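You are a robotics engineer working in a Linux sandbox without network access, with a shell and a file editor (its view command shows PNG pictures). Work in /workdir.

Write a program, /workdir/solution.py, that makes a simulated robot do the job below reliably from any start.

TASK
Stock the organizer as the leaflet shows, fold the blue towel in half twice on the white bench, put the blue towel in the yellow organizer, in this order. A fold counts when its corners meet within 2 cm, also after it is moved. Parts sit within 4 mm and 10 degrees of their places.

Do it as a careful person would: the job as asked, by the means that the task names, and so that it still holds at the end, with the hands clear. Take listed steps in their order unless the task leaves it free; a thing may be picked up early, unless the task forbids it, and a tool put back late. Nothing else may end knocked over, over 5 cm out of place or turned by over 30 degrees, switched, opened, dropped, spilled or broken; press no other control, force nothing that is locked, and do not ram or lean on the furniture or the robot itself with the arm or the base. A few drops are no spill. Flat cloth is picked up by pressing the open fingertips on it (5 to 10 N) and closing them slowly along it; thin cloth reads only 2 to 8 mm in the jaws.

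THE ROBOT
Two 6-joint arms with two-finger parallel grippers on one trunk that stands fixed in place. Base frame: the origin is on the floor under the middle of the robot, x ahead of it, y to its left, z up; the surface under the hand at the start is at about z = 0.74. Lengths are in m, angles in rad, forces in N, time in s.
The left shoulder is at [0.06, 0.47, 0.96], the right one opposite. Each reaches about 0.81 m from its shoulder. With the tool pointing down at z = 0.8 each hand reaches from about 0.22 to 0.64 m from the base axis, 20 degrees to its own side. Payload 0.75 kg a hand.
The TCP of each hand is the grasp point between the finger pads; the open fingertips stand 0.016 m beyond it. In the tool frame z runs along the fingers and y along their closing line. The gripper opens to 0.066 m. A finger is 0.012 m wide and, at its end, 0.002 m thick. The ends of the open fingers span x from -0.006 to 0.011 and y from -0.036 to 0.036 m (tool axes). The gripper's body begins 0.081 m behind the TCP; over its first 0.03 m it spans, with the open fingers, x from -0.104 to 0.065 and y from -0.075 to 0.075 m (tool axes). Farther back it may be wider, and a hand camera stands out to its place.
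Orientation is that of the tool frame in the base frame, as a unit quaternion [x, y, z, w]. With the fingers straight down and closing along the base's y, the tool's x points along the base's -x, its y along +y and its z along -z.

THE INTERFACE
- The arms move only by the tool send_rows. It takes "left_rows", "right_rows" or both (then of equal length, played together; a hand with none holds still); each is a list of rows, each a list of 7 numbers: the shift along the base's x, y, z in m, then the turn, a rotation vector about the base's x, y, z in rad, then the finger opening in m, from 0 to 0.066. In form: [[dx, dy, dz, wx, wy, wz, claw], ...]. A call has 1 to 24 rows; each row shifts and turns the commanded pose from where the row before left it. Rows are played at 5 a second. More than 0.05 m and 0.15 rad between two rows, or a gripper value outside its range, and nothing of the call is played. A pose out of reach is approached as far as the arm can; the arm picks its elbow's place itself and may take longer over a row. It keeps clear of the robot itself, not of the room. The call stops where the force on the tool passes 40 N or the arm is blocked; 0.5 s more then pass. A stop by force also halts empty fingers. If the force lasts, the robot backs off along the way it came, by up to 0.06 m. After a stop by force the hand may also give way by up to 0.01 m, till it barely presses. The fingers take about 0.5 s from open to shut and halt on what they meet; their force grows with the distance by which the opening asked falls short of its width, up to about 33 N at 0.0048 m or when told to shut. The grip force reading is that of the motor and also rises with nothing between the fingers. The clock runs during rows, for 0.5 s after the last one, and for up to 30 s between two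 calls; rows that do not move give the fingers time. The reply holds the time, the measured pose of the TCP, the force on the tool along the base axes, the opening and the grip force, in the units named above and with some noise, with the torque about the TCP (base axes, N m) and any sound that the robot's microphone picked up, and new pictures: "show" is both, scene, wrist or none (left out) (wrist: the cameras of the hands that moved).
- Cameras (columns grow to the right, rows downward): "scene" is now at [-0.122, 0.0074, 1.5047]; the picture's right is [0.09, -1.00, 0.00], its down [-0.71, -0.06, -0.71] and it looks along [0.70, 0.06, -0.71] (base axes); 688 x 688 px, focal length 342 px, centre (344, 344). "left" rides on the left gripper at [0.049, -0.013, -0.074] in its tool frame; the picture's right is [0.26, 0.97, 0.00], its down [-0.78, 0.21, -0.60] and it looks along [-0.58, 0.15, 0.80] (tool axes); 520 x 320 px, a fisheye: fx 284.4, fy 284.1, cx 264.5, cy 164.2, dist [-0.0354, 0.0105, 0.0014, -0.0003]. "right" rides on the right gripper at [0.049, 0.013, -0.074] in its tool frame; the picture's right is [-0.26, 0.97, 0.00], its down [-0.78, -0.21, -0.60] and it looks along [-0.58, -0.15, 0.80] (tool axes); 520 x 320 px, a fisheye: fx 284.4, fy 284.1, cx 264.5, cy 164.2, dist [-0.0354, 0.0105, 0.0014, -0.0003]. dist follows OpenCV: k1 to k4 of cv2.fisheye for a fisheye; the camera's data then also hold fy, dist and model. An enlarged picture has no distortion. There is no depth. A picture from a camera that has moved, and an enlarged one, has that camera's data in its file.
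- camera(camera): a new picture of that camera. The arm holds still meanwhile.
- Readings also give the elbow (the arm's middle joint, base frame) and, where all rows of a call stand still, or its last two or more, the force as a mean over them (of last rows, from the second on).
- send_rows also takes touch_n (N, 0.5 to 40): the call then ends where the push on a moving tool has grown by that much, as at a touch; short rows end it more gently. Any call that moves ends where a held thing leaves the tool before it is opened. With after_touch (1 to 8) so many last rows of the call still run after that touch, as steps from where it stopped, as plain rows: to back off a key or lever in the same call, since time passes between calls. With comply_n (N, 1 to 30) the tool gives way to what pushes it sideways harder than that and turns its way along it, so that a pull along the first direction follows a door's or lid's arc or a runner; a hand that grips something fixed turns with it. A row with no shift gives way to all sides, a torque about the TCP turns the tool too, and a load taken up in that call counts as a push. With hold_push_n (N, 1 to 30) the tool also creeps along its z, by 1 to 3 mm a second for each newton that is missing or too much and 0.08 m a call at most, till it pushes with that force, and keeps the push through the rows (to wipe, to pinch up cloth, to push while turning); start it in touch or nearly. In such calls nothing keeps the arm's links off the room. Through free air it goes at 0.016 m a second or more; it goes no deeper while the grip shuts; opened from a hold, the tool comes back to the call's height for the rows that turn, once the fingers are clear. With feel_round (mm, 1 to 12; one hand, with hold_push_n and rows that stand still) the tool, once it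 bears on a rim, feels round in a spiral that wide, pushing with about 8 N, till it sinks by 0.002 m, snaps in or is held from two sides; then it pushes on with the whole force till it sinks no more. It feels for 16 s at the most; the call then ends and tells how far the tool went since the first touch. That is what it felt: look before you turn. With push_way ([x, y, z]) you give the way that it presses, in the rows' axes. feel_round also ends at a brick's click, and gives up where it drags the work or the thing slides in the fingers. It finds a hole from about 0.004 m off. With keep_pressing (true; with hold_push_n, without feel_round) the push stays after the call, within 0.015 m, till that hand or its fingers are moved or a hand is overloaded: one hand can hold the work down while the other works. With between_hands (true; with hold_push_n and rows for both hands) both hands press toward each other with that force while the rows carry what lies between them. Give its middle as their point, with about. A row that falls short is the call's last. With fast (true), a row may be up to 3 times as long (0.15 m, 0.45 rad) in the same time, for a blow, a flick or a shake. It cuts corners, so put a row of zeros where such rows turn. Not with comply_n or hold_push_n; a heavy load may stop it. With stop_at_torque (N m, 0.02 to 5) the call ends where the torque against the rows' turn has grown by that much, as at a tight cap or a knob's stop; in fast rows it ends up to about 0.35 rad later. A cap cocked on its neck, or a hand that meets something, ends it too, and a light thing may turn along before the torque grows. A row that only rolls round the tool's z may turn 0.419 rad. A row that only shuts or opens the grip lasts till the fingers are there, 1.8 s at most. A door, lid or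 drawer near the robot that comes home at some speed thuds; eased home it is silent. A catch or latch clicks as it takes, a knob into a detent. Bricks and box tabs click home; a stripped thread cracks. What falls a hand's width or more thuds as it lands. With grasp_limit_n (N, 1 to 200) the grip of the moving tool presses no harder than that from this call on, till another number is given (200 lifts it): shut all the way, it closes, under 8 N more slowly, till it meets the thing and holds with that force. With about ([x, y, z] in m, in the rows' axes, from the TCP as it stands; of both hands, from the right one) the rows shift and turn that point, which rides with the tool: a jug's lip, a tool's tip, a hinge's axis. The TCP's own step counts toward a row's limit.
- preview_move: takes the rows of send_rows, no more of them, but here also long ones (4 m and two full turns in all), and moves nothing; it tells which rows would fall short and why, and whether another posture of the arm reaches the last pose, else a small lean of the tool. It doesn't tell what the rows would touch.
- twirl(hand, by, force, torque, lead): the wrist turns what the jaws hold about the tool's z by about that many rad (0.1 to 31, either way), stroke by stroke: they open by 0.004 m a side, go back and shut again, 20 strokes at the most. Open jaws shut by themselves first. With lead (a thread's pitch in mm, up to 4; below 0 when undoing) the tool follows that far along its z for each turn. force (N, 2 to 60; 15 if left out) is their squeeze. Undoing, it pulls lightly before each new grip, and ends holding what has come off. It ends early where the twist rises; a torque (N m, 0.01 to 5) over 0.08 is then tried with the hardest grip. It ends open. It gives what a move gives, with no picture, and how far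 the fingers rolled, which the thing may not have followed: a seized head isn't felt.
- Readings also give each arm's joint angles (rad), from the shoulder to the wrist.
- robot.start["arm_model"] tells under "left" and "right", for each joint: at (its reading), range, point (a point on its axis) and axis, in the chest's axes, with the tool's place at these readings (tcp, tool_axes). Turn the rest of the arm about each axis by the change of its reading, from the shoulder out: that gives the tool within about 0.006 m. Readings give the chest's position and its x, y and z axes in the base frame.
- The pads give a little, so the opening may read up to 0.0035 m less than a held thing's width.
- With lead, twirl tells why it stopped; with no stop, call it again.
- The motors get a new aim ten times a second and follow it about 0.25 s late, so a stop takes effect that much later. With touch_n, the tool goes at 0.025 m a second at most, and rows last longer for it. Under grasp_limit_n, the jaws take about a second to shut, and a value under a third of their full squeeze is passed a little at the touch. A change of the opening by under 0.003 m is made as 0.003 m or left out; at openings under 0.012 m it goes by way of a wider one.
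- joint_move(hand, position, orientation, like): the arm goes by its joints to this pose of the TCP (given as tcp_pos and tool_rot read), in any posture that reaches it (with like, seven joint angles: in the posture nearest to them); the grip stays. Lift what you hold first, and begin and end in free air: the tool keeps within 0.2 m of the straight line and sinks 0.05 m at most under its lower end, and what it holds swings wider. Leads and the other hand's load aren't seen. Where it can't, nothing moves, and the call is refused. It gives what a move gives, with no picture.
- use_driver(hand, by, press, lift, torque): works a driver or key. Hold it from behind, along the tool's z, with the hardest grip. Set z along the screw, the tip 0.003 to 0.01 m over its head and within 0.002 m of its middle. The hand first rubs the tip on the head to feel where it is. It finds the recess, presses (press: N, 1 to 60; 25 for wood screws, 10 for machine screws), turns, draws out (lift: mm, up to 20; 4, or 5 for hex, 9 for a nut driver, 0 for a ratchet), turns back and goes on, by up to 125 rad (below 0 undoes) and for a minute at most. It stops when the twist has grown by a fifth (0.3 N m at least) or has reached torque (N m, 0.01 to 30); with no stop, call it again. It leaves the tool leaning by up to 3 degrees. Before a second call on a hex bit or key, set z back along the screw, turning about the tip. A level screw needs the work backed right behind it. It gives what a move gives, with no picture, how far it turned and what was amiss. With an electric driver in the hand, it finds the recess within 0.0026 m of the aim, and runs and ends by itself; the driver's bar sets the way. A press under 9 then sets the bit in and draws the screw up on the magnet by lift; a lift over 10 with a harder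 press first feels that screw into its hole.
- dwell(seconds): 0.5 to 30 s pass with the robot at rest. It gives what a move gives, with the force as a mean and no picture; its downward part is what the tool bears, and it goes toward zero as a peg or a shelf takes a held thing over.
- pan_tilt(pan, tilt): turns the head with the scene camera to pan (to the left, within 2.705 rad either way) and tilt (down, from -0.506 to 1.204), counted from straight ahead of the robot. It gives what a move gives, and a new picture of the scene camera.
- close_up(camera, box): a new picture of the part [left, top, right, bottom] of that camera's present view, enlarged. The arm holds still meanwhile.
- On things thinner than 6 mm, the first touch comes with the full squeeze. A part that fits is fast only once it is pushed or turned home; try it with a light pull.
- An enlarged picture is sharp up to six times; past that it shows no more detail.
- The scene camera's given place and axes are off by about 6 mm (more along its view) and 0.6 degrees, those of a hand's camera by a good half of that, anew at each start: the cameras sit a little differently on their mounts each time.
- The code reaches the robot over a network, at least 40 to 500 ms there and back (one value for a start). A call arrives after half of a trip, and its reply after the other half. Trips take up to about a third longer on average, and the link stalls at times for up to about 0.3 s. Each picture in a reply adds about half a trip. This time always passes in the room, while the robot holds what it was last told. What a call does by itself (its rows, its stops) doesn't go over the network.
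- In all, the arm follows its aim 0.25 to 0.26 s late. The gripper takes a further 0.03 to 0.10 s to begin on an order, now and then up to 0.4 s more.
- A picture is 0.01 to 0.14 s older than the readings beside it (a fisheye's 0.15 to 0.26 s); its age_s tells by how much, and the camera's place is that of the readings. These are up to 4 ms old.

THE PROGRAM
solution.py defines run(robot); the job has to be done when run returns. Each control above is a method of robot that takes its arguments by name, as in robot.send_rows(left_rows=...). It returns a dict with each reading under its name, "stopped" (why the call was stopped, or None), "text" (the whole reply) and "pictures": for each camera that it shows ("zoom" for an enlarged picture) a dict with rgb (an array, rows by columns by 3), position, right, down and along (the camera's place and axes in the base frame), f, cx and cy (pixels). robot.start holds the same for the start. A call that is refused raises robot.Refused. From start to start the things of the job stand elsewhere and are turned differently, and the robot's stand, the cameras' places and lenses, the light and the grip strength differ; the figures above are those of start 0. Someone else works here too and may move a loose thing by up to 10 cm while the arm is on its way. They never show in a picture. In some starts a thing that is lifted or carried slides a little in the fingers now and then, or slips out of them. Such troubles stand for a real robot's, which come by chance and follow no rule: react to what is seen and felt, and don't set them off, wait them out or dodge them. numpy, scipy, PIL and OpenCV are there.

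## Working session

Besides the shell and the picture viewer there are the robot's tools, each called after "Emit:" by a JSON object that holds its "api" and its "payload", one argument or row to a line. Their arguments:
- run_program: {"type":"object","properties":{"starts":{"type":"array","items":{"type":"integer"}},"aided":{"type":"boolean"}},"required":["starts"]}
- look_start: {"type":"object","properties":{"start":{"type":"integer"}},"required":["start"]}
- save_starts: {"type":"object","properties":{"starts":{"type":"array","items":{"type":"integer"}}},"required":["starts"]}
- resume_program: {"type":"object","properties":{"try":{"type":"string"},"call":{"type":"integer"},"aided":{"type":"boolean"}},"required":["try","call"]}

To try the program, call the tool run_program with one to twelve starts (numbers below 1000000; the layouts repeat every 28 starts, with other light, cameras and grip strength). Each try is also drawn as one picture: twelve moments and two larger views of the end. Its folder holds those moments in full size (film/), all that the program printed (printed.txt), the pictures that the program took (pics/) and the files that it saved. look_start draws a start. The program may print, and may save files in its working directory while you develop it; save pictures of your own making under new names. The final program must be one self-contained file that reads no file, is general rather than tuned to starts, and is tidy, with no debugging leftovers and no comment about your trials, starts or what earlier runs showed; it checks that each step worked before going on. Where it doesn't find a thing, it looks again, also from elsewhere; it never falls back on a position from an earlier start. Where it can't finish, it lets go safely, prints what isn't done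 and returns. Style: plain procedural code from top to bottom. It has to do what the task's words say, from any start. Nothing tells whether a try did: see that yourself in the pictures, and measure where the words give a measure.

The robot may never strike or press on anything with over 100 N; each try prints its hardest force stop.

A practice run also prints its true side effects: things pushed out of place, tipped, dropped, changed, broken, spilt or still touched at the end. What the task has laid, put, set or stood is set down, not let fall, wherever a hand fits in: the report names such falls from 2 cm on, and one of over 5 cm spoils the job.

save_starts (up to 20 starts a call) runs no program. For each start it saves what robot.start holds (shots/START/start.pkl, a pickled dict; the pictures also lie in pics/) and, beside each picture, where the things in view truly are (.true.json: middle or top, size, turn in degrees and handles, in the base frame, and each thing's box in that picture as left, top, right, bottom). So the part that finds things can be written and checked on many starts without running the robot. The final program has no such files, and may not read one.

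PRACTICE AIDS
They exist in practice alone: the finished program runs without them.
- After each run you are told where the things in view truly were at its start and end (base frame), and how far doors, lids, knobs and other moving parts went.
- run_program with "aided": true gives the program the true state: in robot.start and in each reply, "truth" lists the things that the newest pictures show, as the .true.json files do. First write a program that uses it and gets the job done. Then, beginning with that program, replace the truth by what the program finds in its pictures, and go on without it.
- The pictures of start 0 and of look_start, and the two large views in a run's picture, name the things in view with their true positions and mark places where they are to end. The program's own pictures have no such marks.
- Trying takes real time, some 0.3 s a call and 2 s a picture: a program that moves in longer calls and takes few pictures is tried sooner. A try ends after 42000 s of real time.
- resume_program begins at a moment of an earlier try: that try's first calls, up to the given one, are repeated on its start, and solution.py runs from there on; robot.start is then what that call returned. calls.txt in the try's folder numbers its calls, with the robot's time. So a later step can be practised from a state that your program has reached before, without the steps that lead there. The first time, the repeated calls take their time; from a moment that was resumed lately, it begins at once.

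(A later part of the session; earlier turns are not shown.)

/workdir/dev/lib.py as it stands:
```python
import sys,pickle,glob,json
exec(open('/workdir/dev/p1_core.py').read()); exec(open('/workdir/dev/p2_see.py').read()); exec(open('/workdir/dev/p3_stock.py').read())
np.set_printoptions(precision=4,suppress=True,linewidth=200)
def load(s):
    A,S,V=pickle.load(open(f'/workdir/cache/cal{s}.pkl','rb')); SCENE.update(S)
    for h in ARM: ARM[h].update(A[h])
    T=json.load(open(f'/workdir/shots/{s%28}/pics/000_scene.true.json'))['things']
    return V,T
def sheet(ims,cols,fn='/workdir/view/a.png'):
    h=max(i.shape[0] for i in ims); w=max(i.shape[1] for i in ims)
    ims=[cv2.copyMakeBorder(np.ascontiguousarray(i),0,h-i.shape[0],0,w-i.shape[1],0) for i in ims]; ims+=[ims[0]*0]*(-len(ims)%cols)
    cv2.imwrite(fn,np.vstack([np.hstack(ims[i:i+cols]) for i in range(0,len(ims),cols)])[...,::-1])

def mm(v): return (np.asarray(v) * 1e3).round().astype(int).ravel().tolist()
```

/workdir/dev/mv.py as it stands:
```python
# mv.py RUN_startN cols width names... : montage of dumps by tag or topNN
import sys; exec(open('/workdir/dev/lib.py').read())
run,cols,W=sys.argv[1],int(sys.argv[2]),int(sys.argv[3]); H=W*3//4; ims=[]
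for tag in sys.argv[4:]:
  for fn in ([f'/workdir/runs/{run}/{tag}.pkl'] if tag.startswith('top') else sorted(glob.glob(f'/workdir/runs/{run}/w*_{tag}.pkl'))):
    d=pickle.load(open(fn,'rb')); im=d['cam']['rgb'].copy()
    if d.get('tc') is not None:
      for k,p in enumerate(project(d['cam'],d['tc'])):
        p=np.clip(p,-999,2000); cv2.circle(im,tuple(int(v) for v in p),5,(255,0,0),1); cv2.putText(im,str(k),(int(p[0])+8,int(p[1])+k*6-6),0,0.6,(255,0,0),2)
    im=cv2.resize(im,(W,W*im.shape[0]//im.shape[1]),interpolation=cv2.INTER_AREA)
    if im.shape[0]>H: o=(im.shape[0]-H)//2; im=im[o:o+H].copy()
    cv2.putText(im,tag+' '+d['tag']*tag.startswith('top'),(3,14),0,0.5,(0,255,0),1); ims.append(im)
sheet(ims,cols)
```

```bash
cd /workdir; cat dev/p1_core.py
```

```text
import cv2
import numpy as np
from scipy.optimize import least_squares
from scipy.spatial import cKDTree
from scipy.spatial.transform import Rotation

# ---------------------------------------------------------------- the robot and the bench

BENCH = 0.74
SHOULDER = {'left': np.array([0.06, 0.47, 0.96]), 'right': np.array([0.06, -0.47, 0.96])}
SIDE = {'left': 1, 'right': -1}
UPPER_ARM, BEND, FOREARM, HAND = np.hypot(0.0595, 0.3), np.arctan2(0.0595, 0.3), 0.3, 0.1998
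REACH = 0.59                 # the farthest that the wrist is sent from the shoulder
TIP = 0.016                  # the fingertips beyond the TCP
OPEN = 0.066
DOWN = np.diag([-1.0, 1.0, -1.0])
UP = np.array([0.0, 0.0, 1.0])

# What is known of each arm (readings, friction state, calibration) and of the scene camera.
ARM = {hand: {'slack': np.zeros(6), 'grip': OPEN, 'error': np.zeros(14)} for hand in SHOULDER}
SCENE = {'error': np.zeros(6)}


class GiveUp(Exception):
    """A step can't be finished."""


# ---------------------------------------------------------------- geometry

def rot(vector):
    return Rotation.from_rotvec(vector).as_matrix()


def rot_y(angle):
    return rot(np.multiply.outer(angle, [0, 1, 0]).reshape(-1, 3)).reshape(np.shape(angle) + (3, 3))


def rot_z(angle):
    return rot(np.multiply.outer(angle, [0, 0, 1]).reshape(-1, 3)).reshape(np.shape(angle) + (3, 3))


def norm(vectors):
    return np.linalg.norm(vectors, axis=-1)


def unit(vectors):
    return vectors / np.maximum(norm(vectors), 1e-12)[..., None]


def wrap(angle):
    return (angle + np.pi) % (2 * np.pi) - np.pi


def bearing(vector):
    return np.arctan2(vector[1], vector[0])


def heading(angle):
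    return np.array([np.cos(angle), np.sin(angle)])


def at(point, z):
    return np.array([point[0], point[1], z])


def tool(yaw, tilt=0.0):
    """Fingers down, closing across the heading yaw, their tips tilted toward that heading."""
    return rot_z(yaw) @ rot_y(-tilt) @ DOWN


def turn_between(a, b):
    return Rotation.from_matrix(b @ a.T).as_rotvec()


def yaw_of(hand, pose):
    """The hand's yaw, counted so that it lies within the wrist's range round the arm's own bearing."""
    outward = bearing(pose[0] - HAND * pose[1][:, 2] - SHOULDER[hand])
    return outward + wrap(bearing(pose[1][:, 1]) - np.pi / 2 - outward)


def line(hand, start, end, step=0.035, turn=0.13):
    """Poses between two poses, without the first, with the wrist going straight."""
    wrist, swing = start[0] - HAND * start[1][:, 2], yaw_of(hand, end) - yaw_of(hand, start)
    shift, lean = end[0] - HAND * end[1][:, 2] - wrist, turn_between(start[1], rot_z(-swing) @ end[1])
    count = max(1, int(np.ceil(max(norm(end[0] - start[0]) / step, np.hypot(swing, norm(lean)) / turn))))
    shares = np.arange(1, count + 1) / count
    turned = rot_z(swing * shares) @ rot(np.outer(shares, lean)) @ start[1]
    return list(zip(wrist + np.outer(shares, shift) + HAND * turned[..., 2], turned))


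# ---------------------------------------------------------------- the arm's model

def forward(hand, q):
    upper = rot_z(q[0]) @ rot_y(q[1])
    fore = upper @ rot_y(q[2])
    axes = fore @ rot_z(q[3]) @ rot_y(q[4]) @ rot_z(q[5])
    return SHOULDER[hand] + upper @ [0.0595, 0, 0.3] + FOREARM * fore[:, 2] + HAND * axes[:, 2], axes


def inverse(hand, position, axes):
    """The joint angles for a pose, or for many."""
    wrist = position - HAND * axes[..., 2] - SHOULDER[hand]
    fold = np.arccos(np.clip((norm(wrist) ** 2 - UPPER_ARM ** 2 - FOREARM ** 2) / (2 * UPPER_ARM * FOREARM), -1, 1))
    waist = np.arctan2(wrist[..., 1], wrist[..., 0])
    pitch = (np.arctan2(norm(wrist[..., :2]), wrist[..., 2]) + fold
             - np.arctan2(FOREARM * np.sin(fold), UPPER_ARM + FOREARM * np.cos(fold)))
    rest = np.swapaxes(rot_z(waist) @ rot_y(pitch), -1, -2) @ axes
    return np.stack([waist, pitch - fold - BEND, fold + BEND, np.arctan2(rest[..., 1, 2], rest[..., 0, 2]),
                     np.arccos(np.clip(rest[..., 2, 2], -1, 1)), np.arctan2(rest[..., 2, 1], -rest[..., 2, 0])], -1)


def reaches(hand, position, axes, reach=REACH):
    span = norm(position - HAND * axes[..., 2] - SHOULDER[hand])
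    q = np.abs(inverse(hand, position, axes))
    return (0.16 < span) & (span < reach) & (q[..., 3] < 1.6) & (0.25 < q[..., 4]) & (q[..., 4] < 2.08) & (q[..., 5] < 2.9)


def joint_error(q, error):
    """How far the joints truly are from their readings: an offset each, and a sag under the arm's weight."""
    upper, fore, hand = np.sin([q[1] + BEND, q[1] + q[2], q[1] + q[2] + q[4]])
    sag = error[12:14] * [(upper + 0.7 * fore + 0.15 * hand) / 1.5 - 0.8, fore + 0.2 * hand - 1]
    return error[:6] + [0, sag[0], sag[1], 0, 0, 0]


def true_pose(hand, read, error):
    q = inverse(hand, *read)
    return forward(hand, q + joint_error(q, error))


def read_joints(hand, pose):
    """The joint readings at which the tool truly has this pose."""
    q, error = inverse(hand, *pose), ARM[hand]['error']
    return q - joint_error(q - joint_error(q, error), error)


def lead(q, slack):
    """How far the command has to run ahead of the joints, slack being the way (-1 to 1) they last went."""
    out = UPPER_ARM * np.sin(q[1] + BEND) + FOREARM * np.sin(q[1] + q[2]) + HAND * np.sin(q[1] + q[2] + q[4])
    band = np.array([0.002, np.interp(out, [0.3, 0.4, 0.55], [0.013, 0.016, 0.02]), 0.007, 0.002, 0.002, 0.001])
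    return slack * band + [0, np.interp(out, [0.35, 0.55], [0, -0.016]), 0, 0, 0, 0]


def tcp(hand):
    return true_pose(hand, ARM[hand]['read'], ARM[hand]['error'])


# ---------------------------------------------------------------- cameras

def given_camera(picture):
    camera = dict(picture, pos=np.array(picture['position']))
    camera['axes'] = np.column_stack([picture['right'], picture['down'], picture['along']])
    return camera


def scene_camera(picture, error):
    camera = given_camera(picture)
    camera.update(pos=camera['pos'] + error[:3], axes=rot(error[3:]) @ camera['axes'])
    return camera


def hand_camera(picture, hand, read, error):
    camera = given_camera(picture)
    position, axes = true_pose(hand, read, error)
    camera.update(pos=position + axes @ ((camera['pos'] - read[0]) @ read[1] + error[6:9]),
                  axes=axes @ rot(error[9:12]) @ read[1].T @ camera['axes'])
    return camera


def lens(camera, angle):
    return 1 + sum(k * angle ** (2 * i + 2) for i, k in enumerate(camera['dist']))


def project(camera, points):
    local = (points - camera['pos']) @ camera['axes']
    if 'dist' in camera:
        radius = np.maximum(norm(local[..., :2]), 1e-9)
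        angle = np.arctan2(radius, local[..., 2])
        scale = angle * lens(camera, angle) / radius
    else:
        scale = 1 / np.maximum(local[..., 2], 1e-6)
    return local[..., :2] * scale[..., None] * [camera['f'], camera.get('fy', camera['f'])] + [camera['cx'], camera['cy']]


def rays(camera, pixels):
    flat = (np.asarray(pixels) - [camera['cx'], camera['cy']]) / [camera['f'], camera.get('fy', camera['f'])]
    depth = np.ones(flat.shape[:-1])
    if 'dist' in camera:
        angle = bent = np.maximum(norm(flat), 1e-9)
        for _ in range(6):
            angle = bent / lens(camera, angle)
        depth = bent / np.tan(angle)
    return unit(np.concatenate([flat, depth[..., None]], -1)) @ camera['axes'].T


def on_level(origin, directions, z=BENCH):
    return origin + directions * ((z - origin[2]) / np.minimum(directions[..., 2], -0.05))[..., None]


def sample(camera, points, image=None, outside=0):
    """The picture's values where these points (a grid) appear in it."""
    pixels = project(camera, points).astype(np.float32)
    return cv2.remap(camera['rgb'] if image is None else image, pixels[..., 0], pixels[..., 1], cv2.INTER_LINEAR,
                     borderValue=outside)


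def level_grid(middle, half, pitch, z=BENCH):
    steps = np.arange(-half, half, pitch)
    return np.stack(np.broadcast_arrays(middle[0] + steps[:, None], middle[1] + steps[None], z), -1)


def box_around(camera, points):
    pixels = project(camera, np.asarray(points))
    size = camera['rgb'].shape[1::-1]
    low, high = np.clip(pixels.min(0), 0, np.subtract(size, 12)), np.clip(pixels.max(0), 12, size)
    return [int(low[0]), int(low[1]), int(max(high[0], low[0] + 12)), int(max(high[1], low[1] + 12))]


def scene_zoom(robot, middle, half):
    """An enlarged picture of the scene camera round a point."""
    camera = scene_camera(SCENE['picture'], SCENE['error'])
    corners = [middle + half * (a * camera['axes'][:, 0] + b * camera['axes'][:, 1]) for a in (-1, 1) for b in (-1, 1)]
    picture = note(robot.close_up(camera='scene', box=box_around(camera, corners)))['pictures']['zoom']
    return scene_camera(picture, SCENE['error'])


def hand_view(robot, hand):
    picture = note(robot.camera(camera=hand))['pictures'][hand]
    return hand_camera(picture, hand, ARM[hand]['read'], ARM[hand]['error'])


def mounted(camera, pose):
    """A hand's camera in the tool's axes."""
    return dict(camera, pos=(camera['pos'] - pose[0]) @ pose[1], axes=pose[1].T @ camera['axes'])


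def covered(camera, clouds, margin=0):
    """The pixels that the hulls of these clouds of points cover."""
    mask = np.zeros(camera['rgb'].shape[:2], np.uint8)
    for cloud in clouds:
        cv2.fillConvexPoly(mask, cv2.convexHull(np.clip(project(camera, cloud), -2000, 3000).round().astype(np.int32)), 1)
    return cv2.dilate(mask, np.ones((2 * margin + 1,) * 2))


# ---------------------------------------------------------------- moving

def note(reply):
    for hand, arm in ARM.items():
        if hand + '_tcp_pos' in reply:
            arm['read'] = np.array(reply[hand + '_tcp_pos']), Rotation.from_quat(reply[hand + '_tool_rot']).as_matrix()
            arm['width'] = reply[hand + '_grip_width']
            arm['force'] = np.array(reply[hand + '_wrist_force'])
    return reply


def send(robot, commands, grips, **options):
    """Plays each hand's list of command poses, the first of which is where its command stands."""
    rows = {hand: [] for hand in commands}
    for k in range(1, len(next(iter(commands.values())))):
        steps = {hand: np.r_[poses[k][0] - poses[k - 1][0], turn_between(poses[k - 1][1], poses[k][1])]
                 for hand, poses in commands.items()}
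        parts = int(max(max(norm(s[:3]) / 0.049, norm(s[3:]) / 0.147) for s in steps.values())) + 1
        for hand, step in steps.items():
            rows[hand] += [[*map(float, step / parts), float(grips[hand][k - 1])]] * parts
    count = len(next(iter(rows.values())))
    for first in range(0, count, 24):
        asked = {hand + '_rows': rows[hand][first:first + 24] for hand in rows}
        asked.update({name: value for name, value in options.items() if name != 'show' or first + 24 >= count})
        reply = note(robot.send_rows(**asked))
        for hand in rows:
            ARM[hand]['grip'] = asked[hand + '_rows'][-1][6]
        if reply['stopped']:
            break
    return reply


def follow(robot, paths, grip=None, **options):
    """Moves each hand through its true poses, with the command leading the joints by their friction."""
    count = max(map(len, paths.values()))
    commands, grips = {}, {}
    for hand, path in paths.items():
        arm = ARM[hand]
        q = inverse(hand, *arm['read'])
        commands[hand] = [forward(hand, q + lead(q, arm['slack']))]
        for pose in path + path[-1:] * (count - len(path)):
            before, q = q, read_joints(hand, pose)
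            arm['slack'] = np.clip(arm['slack'] + (q - before) / 0.0015, -1, 1)
            commands[hand].append(forward(hand, q + lead(q, arm['slack'])))
        grips[hand] = np.broadcast_to(arm['grip'] if grip is None else grip, count)
    return send(robot, commands, grips, **options)


def move(robot, hand, position, axes, step=0.035, **options):
    return follow(robot, {hand: line(hand, tcp(hand), (np.array(position, float), axes), step)}, **options)


def move_through(robot, hand, poses, step=0.035, **options):
    path = [tcp(hand)]
    for pose in poses:
        path += line(hand, path[-1], pose, step)
    return follow(robot, {hand: path[1:]}, **options)


def settle(robot, hand, position, axes, within=0.0015, tries=3):
    """Corrects what is left of a move."""
    for _ in range(tries):
        if norm(tcp(hand)[0] - position) < within:
            break
        move(robot, hand, position, axes)


def hold_still(robot, hand, grips, **options):
    """Rows that move only the fingers."""
    still = [ARM[hand]['read']] * (len(grips) + 1)
    return send(robot, {hand: still}, {hand: grips}, **options)


def parked(hand):
    """A pose in which the arm hides nothing of the bench from the scene camera."""
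    return np.array([0.22, 0.72 * SIDE[hand], 1.02]), tool(0.7 * SIDE[hand])


# ---------------------------------------------------------------- calibration on the bench's scratches

def scratches(camera, middle, half):
    """The scratches near a point: for each its ray in the camera's axes, then numbers for its shade and direction."""
    grid = level_grid(middle, half, 0.001)
    colour = cv2.GaussianBlur(sample(camera, grid).astype(np.float32), (0, 0), 0.8) + 1
    grey = colour.mean(2)
    bare = (np.ptp(colour, axis=2) < 0.33 * colour.max(2)) & (colour[..., 2] < 1.12 * colour[..., 0]) & (grey > 20)
    if bare.sum() < 1000:
        return np.zeros((0, 6))
    bare &= grey > 0.42 * np.percentile(grey[bare], 85)
    bare &= camera['pos'][2] - BENCH > 0.5 * norm(grid - camera['pos'])
    bare = cv2.erode(bare.astype(np.uint8), np.ones((7, 7)))
    contrast = np.log((grey + 0.5) / (cv2.medianBlur(np.clip(grey, 0, 255).astype(np.uint8), 17) + 1.0))
    found = []
    for shade, least in ((-1, 0.055), (1, 0.045)):
        count, labels, stats, _ = cv2.connectedComponentsWithStats((shade * contrast > least).astype(np.uint8))
        for label in np.flatnonzero((stats[:, 4] >= 10) & (stats[:, 4] < 250)):
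            left, top, width, height = stats[label, :4]
            cells = tuple(np.add(np.nonzero(labels[top:top + height, left:left + width] == label), [[top], [left]]))
            weights = shade * contrast[cells]
            if not bare[cells].all() or weights.max() < 1.5 * least:
                continue
            spread, ways = np.linalg.eigh(np.cov(grid[cells][:, :2].T, aweights=weights))
            if spread[0] < 0.0016 ** 2:
                ray = unit((weights @ grid[cells] / weights.sum() - camera['pos']) @ camera['axes'])
                length = min(np.sqrt(12 * spread[1]), 0.015)
                found.append([*ray, 0.05 * shade, *(0.8 * length * heading(2 * bearing(ways[:, 1])))])
    return np.array(found).reshape(-1, 6)


def laid_out(camera, marks):
    """The scratches' places on the bench, followed by their shades and directions."""
    return np.column_stack([on_level(camera['pos'], marks[:, :3] @ camera['axes'].T)[:, :2], marks[:, 3:]])


def finger_mask(pictures):
    """What stays dark in all of a hand's pictures."""
    grey = np.percentile([picture['rgb'].max(2) for picture in pictures], 70, axis=0).astype(np.float32)
    dark, light = np.percentile(grey, [12, 70])
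    return cv2.GaussianBlur(grey, (0, 0), 0.6) < (dark + light) / 2


FINGER_CORNERS = np.array([[0.0072, -0.0334, TIP], [0.0072, 0.0334, TIP]])


def fingertip_pixels(camera, read, mask):
    """Where the outermost corners of the open fingers are in a hand's picture."""
    pixels, tips = np.column_stack([columns, rows]), []
    for corner in FINGER_CORNERS:
        tip, back = project(camera, read[0] + np.array([corner, corner - [0.003, 0, 0.02]]) @ read[1].T)
        near = pixels[norm(pixels - tip) < 28]
        if len(near) < 20:
            return None
        height = near @ unit(tip - back)
        tips.append(near[height > height.max() - 0.7].mean(0))
    return np.array(tips)


def rough_error(hand, views, tree):
    """The joint offsets for the turn of the hand that lays most of its scratches on the scene camera's."""
    steps = np.radians(np.arange(-7.5, 7.6, 1.5))
    turns = Rotation.from_rotvec(np.stack(np.meshgrid(steps, steps, steps), -1).reshape(-1, 3)).as_matrix()
    score = np.zeros(len(turns))
    for picture, read, marks in views:
        camera, waist = given_camera(picture), rot_z(inverse(hand, *read)[0])
        turned = waist @ turns @ waist.T
        origins = (read[0] + turned @ (camera['pos'] - read[0]))[:, None]
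        ways = np.einsum('tij,nj->tni', turned @ camera['axes'], marks[:, :3])
        places = (origins + ways * (BENCH - origins[..., 2:]) / ways[..., 2:])[..., :2]
        looks = np.broadcast_to(marks[:, 3:], (len(turns), len(marks), 3))
        score += np.exp(-0.5 * (tree.query(np.concatenate([places, looks], -1))[0] / 0.008) ** 2).sum(1)
    read = views[0][1]
    waist = rot_z(inverse(hand, *read)[0])
    best = waist @ turns[np.argmax(score)] @ waist.T
    return np.r_[inverse(hand, read[0], best @ read[1]) - inverse(hand, *read), np.zeros(8)]


def fit_errors(scene_marks, views, tips):
    """Fits the errors of the scene camera and of both arms. Returns them, and each hand's count of matches."""
    def errors(x):
        return {'scene': x[:6], 'left': x[6:20], 'right': x[20:]}

    def mapped(x):
        return laid_out(scene_camera(SCENE['picture'], x[:6]), scene_marks)

    def seen(x):
        return np.vstack([laid_out(hand_camera(picture, hand, read, errors(x)[hand]), marks)
                          for hand in ARM for picture, read, marks in views[hand]])

    def misfit(x):
        parts = [((seen(x) - mapped(x)[nearest])[matched, :2] / 0.0012).ravel(), x / usual]
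        for hand in ARM:
            if tips[hand] is not None:
                picture, read, _ = views[hand][0]
                position, axes = true_pose(hand, read, errors(x)[hand])
                corners = project(hand_camera(picture, hand, read, errors(x)[hand]), position + FINGER_CORNERS @ axes.T)
                parts.append((corners - tips[hand]).ravel() / 0.8)
        return np.concatenate(parts)

    usual = np.r_[[0.006] * 3, [0.008] * 3, np.tile([0.05] * 6 + [0.003] * 3 + [0.005] * 3 + [0.01] * 2, 2)]
    tree = cKDTree(mapped(np.zeros(6)))
    x = np.concatenate([np.zeros(6)] + [rough_error(hand, views[hand], tree) for hand in ARM])
    for gate in (0.02, 0.014, 0.01, 0.007, 0.006, 0.005):
        gaps, nearest = cKDTree(mapped(x)).query(seen(x))
        matched = gaps < gate
        x = least_squares(misfit, x, loss='soft_l1', x_scale=usual, max_nfev=6).x
    close = norm((seen(x) - mapped(x)[nearest])[:, :2]) < 0.0015
    split = sum(len(marks) for _, _, marks in views['left'])
    return errors(x), {'left': close[:split].sum(), 'right': close[split:].sum()}


# Poses (x, y, z, yaw, tilt) from which the left and the right hand look at the bench.
SURVEY = [((0.36, 0.47, 0.93, 0.0, 0.0), (0.36, -0.36, 0.95, 0.0, 0.0)),
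          ((0.52, 0.55, 0.92, 0.2, 0.0), (0.44, -0.16, 0.95, 0.8, 0.0)),
          ((0.66, 0.60, 0.92, 0.3, 0.5), (0.42, 0.03, 0.94, 0.9, 0.4)),
          ((0.76, 0.52, 0.90, 0.0, 0.7), (0.38, 0.12, 0.92, 1.5, 0.55)),
          ((0.58, 0.58, 0.93, 1.0, 0.0), (0.36, -0.02, 0.96, -0.4, 0.0)),
          ((0.41, 0.60, 0.92, 1.2, 0.0), (0.32, -0.18, 0.94, 2.2, 0.0)),
          ((0.52, 0.38, 0.96, -0.2, -0.35), (0.50, -0.22, 0.95, 1.6, 0.0)),
          ((0.59, 0.42, 0.92, -0.8, 0.0), (0.62, -0.26, 0.95, 0.4, 0.35)),
          ((0.67, 0.36, 0.94, -0.15, 0.45), (0.66, -0.42, 0.95, 0.0, 0.5)),
          ((0.52, 0.25, 0.93, 0.8, 0.0), (0.57, -0.38, 0.95, -0.8, 0.0)),
          ((0.42, 0.12, 0.94, -0.8, 0.0), (0.50, -0.38, 0.97, 0.2, -0.35)),
          ((0.42, -0.03, 0.94, -0.9, 0.4), (0.45, -0.45, 0.95, -1.4, 0.0)),
          ((0.36, 0.30, 0.93, -1.6, 0.0), (0.38, -0.30, 0.95, 1.2, 0.0))]


def calibrate(robot):
    """Finds how far the arms and the cameras are from where they are read."""
    follow(robot, {hand: line(hand, tcp(hand), parked(hand), 0.045) for hand in ARM})
    SCENE['picture'] = note(robot.pan_tilt(pan=0.08, tilt=0.85))['pictures']['scene']
    SCENE['bench'] = [scene_zoom(robot, np.array([0.55, y, BENCH]), 0.31) for y in (0.5, 0.05, -0.38)]
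    scene_marks = np.vstack([scratches(camera, (0.58, y), 0.38) for camera, y in zip(SCENE['bench'], (0.5, 0.05, -0.38))])
    views = {hand: [] for hand in ARM}
    for shift in ([0, 0, 0], [-0.03, 0.04, 0.02], [-0.05, 0, 0]):
        for poses in SURVEY:
            goals = {hand: (np.add(pose[:3], shift), tool(*pose[3:])) for hand, pose in zip(ARM, poses)}
            follow(robot, {hand: line(hand, tcp(hand), goals[hand], 0.045) for hand in ARM})
            pictures = send(robot, {hand: [ARM[hand]['read']] * 2 for hand in ARM}, {hand: [OPEN] for hand in ARM},
                            show='wrist')['pictures']
            for hand in ARM:
                camera = given_camera(pictures[hand])
                marks = scratches(camera, camera['pos'] + 0.15 * camera['axes'][:, 2], 0.36)
                views[hand].append((pictures[hand], ARM[hand]['read'], marks))
        tips = {}
        for hand in ARM:
            ARM[hand]['fingers'] = finger_mask([view[0] for view in views[hand]])
            tips[hand] = fingertip_pixels(given_camera(views[hand][0][0]), views[hand][0][1], ARM[hand]['fingers'])
        errors, matches = fit_errors(scene_marks, views, tips)
        if min(matches.values()) >= 30:
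            break
    else:
        raise GiveUp('the hands could not be located over the bench')
    SCENE['error'] = errors['scene']
    SCENE['bench'] = [scene_camera(camera, SCENE['error']) for camera in SCENE['bench']]
    for hand in ARM:
        ARM[hand]['error'] = errors[hand]
        ARM[hand]['camera'] = mounted(hand_view(robot, hand), tcp(hand))
    return {hand: [hand_camera(picture, hand, read, errors[hand]) for picture, read, _ in views[hand]] for hand in ARM}
```

```bash
cd /workdir; R=$(ls runs|tail -1); echo $R; grep -vE "^[0-9]+ +(down|hang) " runs/$R/log.txt|cut -c1-230; ls runs/$R | tr '\n' ' '; python3 dev/mv.py $R 3 520 low2_s low2_l F2_above T1_s T3_r T_above
```

```text
053_start0
144 VARIANT all2:
144 LOOK area 0.83 [288] ['96', '91'] [[256, 232], [280, 280]] [282, 25] True
144 TOP 0 fold 0.85 [315, 312, 741, 282, 22, 741, 609, -6, 742, 570, 270, 741]
151    over left ([-1, 4], 'c0[-1,-3,-1]')
151    over right ([3, 1], 'c1[-3,-4,-1]')
158     closed ('left', 0.0027, 'c0[-1,19,2]') ('right', 0.0022, 'c1[-19,-14,1]')
167    lying [300] ([266, 294], '91', [280, 160], 'c3[-5,-2,5]') ([272, 4], '99', [136, 280], 'c2[1,-3,-1]') [290] 
169    lying [300] ([266, 295], '91', [280, 148], 'c3[-6,-2,5]') ([272, 5], '100', [160, 280], 'c2[1,-4,-1]') [290] 
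171    lying [300] ([267, 294], '91', [280, 112], 'c3[-6,-2,5]') ([275, 5], '100', [184, 280], 'c2[1,-4,-1]') [290] 
174    again left ([0, -2], 'c3[-2,1,5]')
174    again right ([1, 5], 'c2[-2,-10,-1]')
178       low1 [28,-23,13] [28,-265,15] | [24,-5,14] [16,-288,16] [-3,-295,1] [-3,-2,7]
188 TOP 1 F1 0.51 [273, 294, 744, 273, 4, 744, 267, 1, 741, 264, 294, 741]
188 FOLD1 1-2[6,3,3] 0-3[9,0,3] (array([0.348, 0.149]), 0.2980000078678131, 0.1680000126361847, np.float64(1.5707963267948966)) True
200    shoved left [0, -7, -1] [-16, 7, 13] [-14.1   9.6  16.7]
209   TURNED 1-2[2,-6,3] 0-3[1,-11,2] (array([0.4614, 0.1217]), 0.3029920756816864, 0.1676815301179886, np.float64(0.003938694577740299))
209 TOP 2 turned 0.49 [602, 198, 744, 318, 197, 744, 316, 203, 741, 601, 209, 742]
214    over left ([0, 7], 'c2[-1,-6,-1]')
214    over right ([3, 8], 'c1[1,135,2]')
222     closed ('left', 0.002, 'c2[-4,11,4]') ('right', 0.0092, 'c1[1,99,23]')
224    far end [474, 216, 51] 30.6 c3[-1,2,-1]
224       held [-223,-14,87] [-231,-109,83] | [-2,3,2] [-224,-7,107] [-271,-7,69] [-1,2,1]
229    corner ([-1, 0], 'c3[0,2,-1]')
231       low2 [-26,-23,16] [-26,-112,17] | [0,4,2] [-21,-14,34] [-102,-56,21] [0,2,1]
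242 TOP 3 F2 0.27 [472, 219, 742, 475, 220, 765, 467, 217, 754, 472, 218, 741]
242 FOLD2 1-0[3,1,23] 2-0[-5,-2,12] 1-2[8,3,11] 0-3[0,1,1] 1-3[3,2,24] 2-3[-5,-1,13] (array([0.4252, 0.1356]), 0.17586924135684967, 0.1541096270084381, np.float64(1.6587932861592434)) True
242 F2 MAX 24
264    shoved left [8, -7, 0] [-10, -20, 1] [-12.6  12.9  18.7]
271   TURNED 1-0[-5,3,22] 2-0[3,-6,12] 1-2[-8,9,10] 0-3[-2,-1,1] 1-3[-7,2,23] 2-3[1,-7,13] (array([ 0.5375, -0.0012]), 0.17637693881988525, 0.1553439348936081, np.float64(0.4603850185682829))
281    shoved left [11, -13, 1] [-58, -26, 33] [-4.9  1.9 21.1]
286   TURNED 1-0[-3,4,22] 2-0[0,-5,12] 1-2[-3,9,10] 0-3[-2,0,1] 1-3[-5,4,23] 2-3[-2,-5,13] (array([0.5266, 0.0155]), 0.17753398418426514, 0.15121765434741974, np.float64(0.052251736574815855))
286 TOP 4 staged 0.27 [448, 81, 742, 445, 85, 764, 448, 76, 754, 450, 81, 741]
291    crease -0.0015000000000000221
297     closed ('right', 0.003, 'c2[-86,114,7]')
297    T1 [446, 84, 742, 442, 87, 764, 446, 79, 754, 448, 84, 741] [0.003] 1-0[-4,3,22] 2-0[0,-5,12] 1-2[-4,8,10] 0-3[-2,0,1] 1-3[-6,3,23] 2-3[-2,-5,13]
302    T3 [464, -195, 747, 468, -198, 767, 472, -208, 762, 465, -197, 745] [0.0027] 1-0[4,-3,20] 2-0[8,-13,15] 1-2[-4,10,5] 0-3[-1,2,2] 1-3[3,-1,22] 2-3[7,-11,17]
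309 TOP 5 T 0.25 [463, -194, 747, 463, -198, 765, 469, -208, 761, 465, -196, 745]
309 PUT 1-0[0,-4,18] 2-0[6,-14,14] 1-2[-6,10,4] 0-3[-2,2,2] 1-3[-2,-2,20] 2-3[4,-12,16] (array([ 0.562 , -0.2473]), 0.16616404056549072, 0.15110984444618225, np.float64(0.303094729846568)) [-17]
309 put True MAX 20
```

View /workdir/view/a.png

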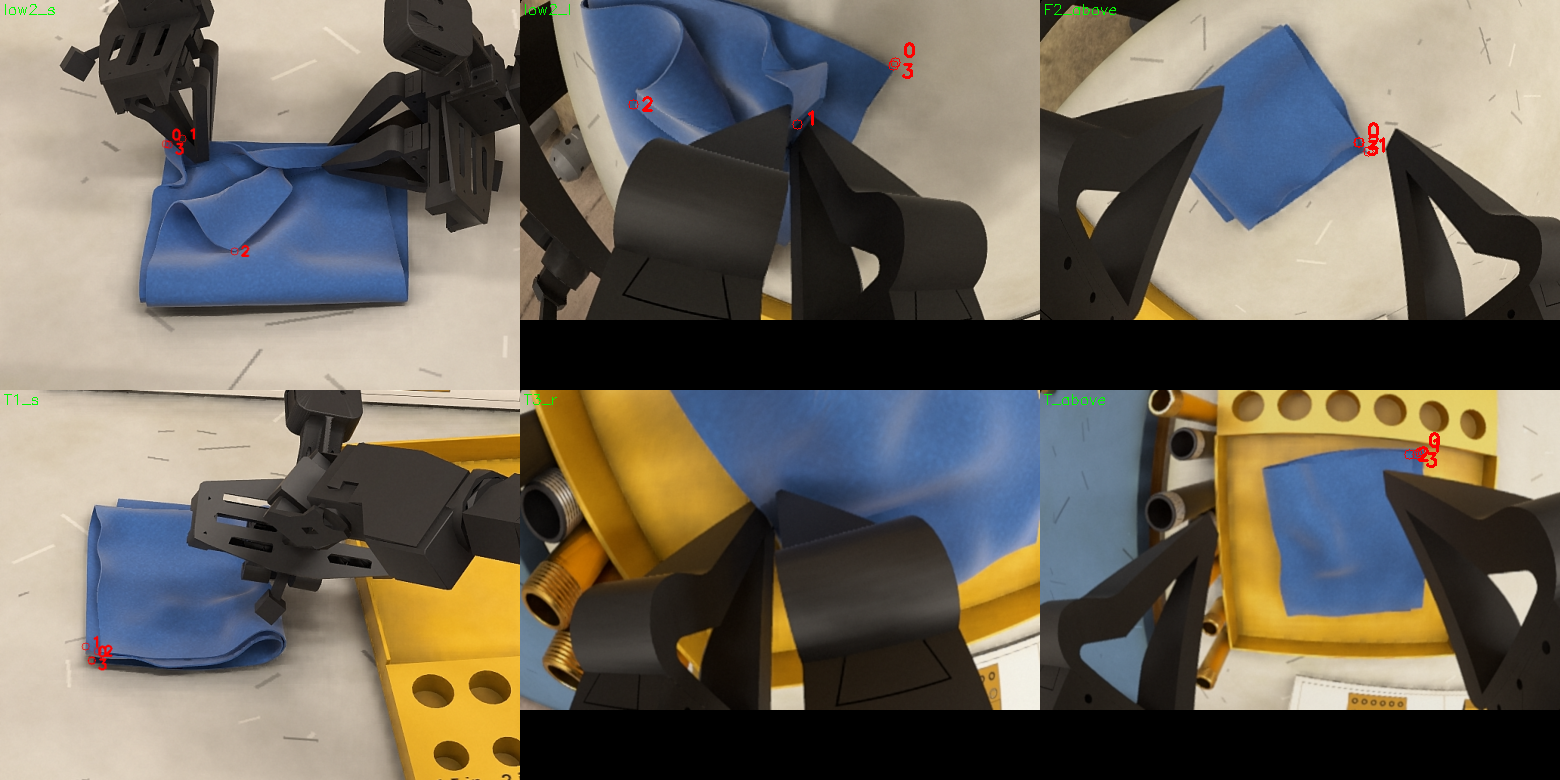

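```bash
cd /workdir; cat dev/t25.py | cut -c1-220; cat dev/mock.py | cut -c1-200 | head -90; python3 - <<'E'
import json,glob,numpy as np
for s in range(28):
    f=glob.glob(f'shots/{s}/pics/*scene*.true.json')
    if not f: continue
    T=json.load(open(f[0])); T=T if isinstance(T,list) else T.get('things',T)
    o=[t for t in T if t['name']=='yellow organizer'][0]; a=np.radians(o['yaw']+90); c=np.array(o['centre'][:2])
    tw=[t for t in T if t['name']=='blue towel'][0]
    print(s,c.round(2),round((np.degrees(a)+180)%360-180),'tray',(c+0.055*np.array([np.cos(a),np.sin(a)])).round(2),'towel',np.round(tw['centre'][:2],2))
E
```

```text
_run = run
def rect(x0, y0, x1, y1, turn=0):
    P = np.array([(x0, y0), (x1, y0), (x1, y1), (x0, y1)]); P = P.mean(0) + (P - P.mean(0)) @ rot_z(turn)[:2, :2].T
    return np.vstack([np.linspace(a, b, int(norm(a - b) / 0.002), endpoint=False) for a, b in zip(P, np.roll(P, -1, 0))])
def far_end(camera, guess, width): return guess + [0, 0, 0.03]
def run(robot):
    global look_at_towel, towel_outline, corner_in, shove
    D = pickle.load(open('/workdir/runs/026_start0/top02.pkl', 'rb')); TOP.update(D['top'])
    import inspect
    S = {'now': rect(0.29, 0.01, 0.62, 0.305) if 'all' in pop() else rect(0.31, 0.0, 0.48, 0.3)}
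    def look_at_towel(robot):
        stand_aside(robot); TOWEL['camera'] = D['cam']; return S['now']
    _shove = shove
    def shove(robot, point, end, turn, level=CLOTH):
        ok = _shove(robot, point, end, turn, level)
        if ok: S['now'] = end + (S['now'] - point) @ rot_z(turn)[:2, :2].T
        return ok
    def after(name, now):
        f = globals()[name]
        def g(*a, **k): r = f(*a, **k); S['now'] = now; return r
        globals()[name] = g
    after('fold_first', rect(0.31, 0.0, 0.48, 0.3)); after('fold_second', rect(0.31, 0.03, 0.46, 0.197))
    for n in ('draw_into_tray',):
        if n in globals(): after(n, rect(0.48, -0.31, 0.65, -0.16))
    towel_outline = lambda cam: rect(0.31, 0.0, 0.48, 0.3)
    corner_in = lambda cam, corner, w=0: corner['point'] + 0.002
    globals()['edge_in'] = lambda *a: 0.002
    _run(robot)
_fo = follow
def follow(robot, paths, grip=None, **o):
    if len(paths) == 2:
        G = gripper_points(0.03)[::3]; g = [cKDTree(a[0] + G @ a[1].T).query(b[0] + G @ b[1].T)[0].min() for a, b in zip(paths['left'], paths['right'])]
        if min(g) < 0.045: log('      PATHGAP', mm(g), mm(paths['left'][-1][0]), mm(paths['right'][-1][0]))
    return _fo(robot, paths, grip, **o)
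_tell = tell
def tell(robot, corner, tag, hands):
    log('  POSE', tag, *[(tcp(h)[1][:, 2].round(2), round(tcp(h)[1][2, 1], 2), inverse(h, *tcp(h))[3:].round(2)) for h in ARM]); _tell(robot, corner, tag, hands)
# mock.py start : dry-runs solution.py with a kinematic robot and stored pictures (catches python errors / row limits)
import sys,os,pickle,json,runpy,copy,glob,numpy as np,cv2
from scipy.spatial.transform import Rotation as Rot
s=int(sys.argv[1]); S=pickle.load(open(f'/workdir/shots/{s}/start.pkl','rb'))
S['truth']=json.load(open(f'/workdir/shots/{s}/pics/000_scene.true.json'))['things']+[{'name':'yellow organizer','top':[0.5,0,0.744],'yaw':-90}]
class Refused(Exception): pass
class Robot:
    Refused=Refused
    def __init__(s):
        s.start=S; s.t=0; s.n=0; s.pics=0
        s.P={h:[np.array(S[h+'_tcp_pos']),Rot.from_quat(S[h+'_tool_rot']),0.066] for h in('left','right')}
    def reply(s,show=()):
        s.n+=1
        if s.n>3000: raise SystemExit('too many calls')
        r={k:v for k,v in S.items() if k!='pictures'}; r.update(time=s.t,stopped=None,text='',pictures={})
        for h,(p,R,g) in s.P.items(): r.update({h+'_tcp_pos':list(p),h+'_tool_rot':list(R.as_quat()),h+'_grip_width':max(g,float(os.environ.get('W',0.002)))})
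        for c in show:
            P=dict(S['pictures'][c]); s.pics+=1
            if c!='scene':
                M=s.P[c][1]*Rot.from_quat(S[c+'_tool_rot']).inv()
                P['position']=s.P[c][0]+M.apply(np.array(P['position'])-S[c+'_tcp_pos'])
                for k in('right','down','along'): P[k]=M.apply(np.array(P[k]))
            r['pictures'][c]=P
        return r
    def send_rows(s,left_rows=None,right_rows=None,show=None,fast=False,**kw):
        bad=set(kw)-{'touch_n','hold_push_n','feel_round','grasp_limit_n','comply_n','push_way','after_touch','about','keep_pressing'}; assert not bad,bad
        json.dumps([left_rows,right_rows,kw]); hs=[]
        for h,rows in(('left',left_rows),('right',right_rows)):
            if rows is None: continue
            assert 1<=len(rows)<=24; hs.append(h); k=3 if fast else 1
            for r in rows:
                assert np.linalg.norm(r[:3])<=0.05*k and np.linalg.norm(r[3:6])<=0.15*k and 0<=r[6]<=0.066,r
                s.P[h]=[s.P[h][0]+r[:3],Rot.from_rotvec(r[3:6])*s.P[h][1],r[6]]
            n=len(rows)
        s.t+=0.2*n+0.8
        return s.reply({None:[],'none':[],'wrist':hs,'scene':['scene'],'both':hs+['scene']}[show])
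    def pan_tilt(s,pan,tilt): return s.reply(['scene'])
    def camera(s,camera): return s.reply([camera])
    def preview_move(s,**k): return {"text":"ok"}
    def dwell(s,seconds): s.t+=seconds; return s.reply()
    def close_up(s,camera,box):
        P=s.reply([camera])['pictures'][camera]; l,t,r,b=box; assert r>l>=0 and b>t>=0,box
        N=688 if camera=='scene' else 520; k=N/max(r-l,b-t)
        P['rgb']=cv2.resize(P['rgb'][t:b,l:r],None,fx=k,fy=k,interpolation=cv2.INTER_CUBIC); P.update(f=P['f']*k,cx=(P['cx']-l)*k,cy=(P['cy']-t)*k); P.pop('dist',None); P.pop('fy',None)
        return {'pictures':{'zoom':P},'stopped':None,'text':'','truth':S['truth']}
d=f'/tmp/mock/999_start{s}'; os.system(f'rm -rf {d}; mkdir -p {d}'); os.chdir(d)
R=Robot(); runpy.run_path('/workdir/solution.py')['run'](R); print('mock ok: calls',R.n,'sim s',round(R.t),'pics',R.pics)
0 [0.46 0.03] 9 tray [0.52 0.03] towel [0.48 0.37]
1 [ 0.45 -0.05] 5 tray [ 0.5  -0.05] towel [0.5  0.28]
2 [ 0.5  -0.05] -2 tray [ 0.55 -0.05] towel [0.53 0.18]
3 [0.45 0.03] -7 tray [0.51 0.02] towel [0.44 0.37]
4 [ 0.46 -0.12] 13 tray [ 0.51 -0.1 ] towel [0.55 0.25]
5 [0.48 0.12] 3 tray [0.54 0.12] towel [0.5  0.45]
6 [0.55 0.01] 94 tray [0.54 0.07] towel [0.6  0.36]
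7 [0.51 0.01] 31 tray [0.56 0.04] towel [0.54 0.42]
8 [0.46 0.07] 0 tray [0.52 0.07] towel [0.55 0.38]
9 [0.57 0.  ] 72 tray [0.59 0.05] towel [0.63 0.34]
10 [ 0.44 -0.03] 6 tray [ 0.49 -0.02] towel [0.47 0.38]
11 [ 0.53 -0.02] -7 tray [ 0.58 -0.03] towel [0.58 0.36]
12 [ 0.46 -0.08] -5 tray [ 0.51 -0.09] towel [0.5  0.29]
13 [0.55 0.05] 6 tray [0.6  0.06] towel [0.62 0.35]
14 [0.48 0.06] 9 tray [0.54 0.07] towel [0.46 0.35]
15 [ 0.47 -0.01] 15 tray [0.52 0.  ] towel [0.49 0.26]
16 [ 0.47 -0.04] -9 tray [ 0.53 -0.05] towel [0.5  0.29]
17 [ 0.49 -0.05] -7 tray [ 0.54 -0.05] towel [0.52 0.36]
18 [ 0.47 -0.01] 13 tray [0.53 0.01] towel [0.49 0.26]
19 [ 0.47 -0.02] 21 tray [ 0.52 -0.01] towel [0.46 0.38]
20 [ 0.53 -0.06] -18 tray [ 0.58 -0.08] towel [0.53 0.32]
21 [0.55 0.07] 3 tray [0.61 0.07] towel [0.54 0.4 ]
22 [ 0.46 -0.03] -5 tray [ 0.51 -0.03] towel [0.5  0.26]
23 [ 0.51 -0.09] 81 tray [ 0.52 -0.03] towel [0.5  0.18]
24 [ 0.43 -0.01] 4 tray [ 0.48 -0.  ] towel [0.41 0.24]
25 [ 0.53 -0.14] -11 tray [ 0.58 -0.15] towel [0.58 0.32]
26 [ 0.47 -0.04] 17 tray [ 0.52 -0.02] towel [0.51 0.28]
27 [ 0.46 -0.05] 12 tray [ 0.52 -0.03] towel [0.5  0.36]
```

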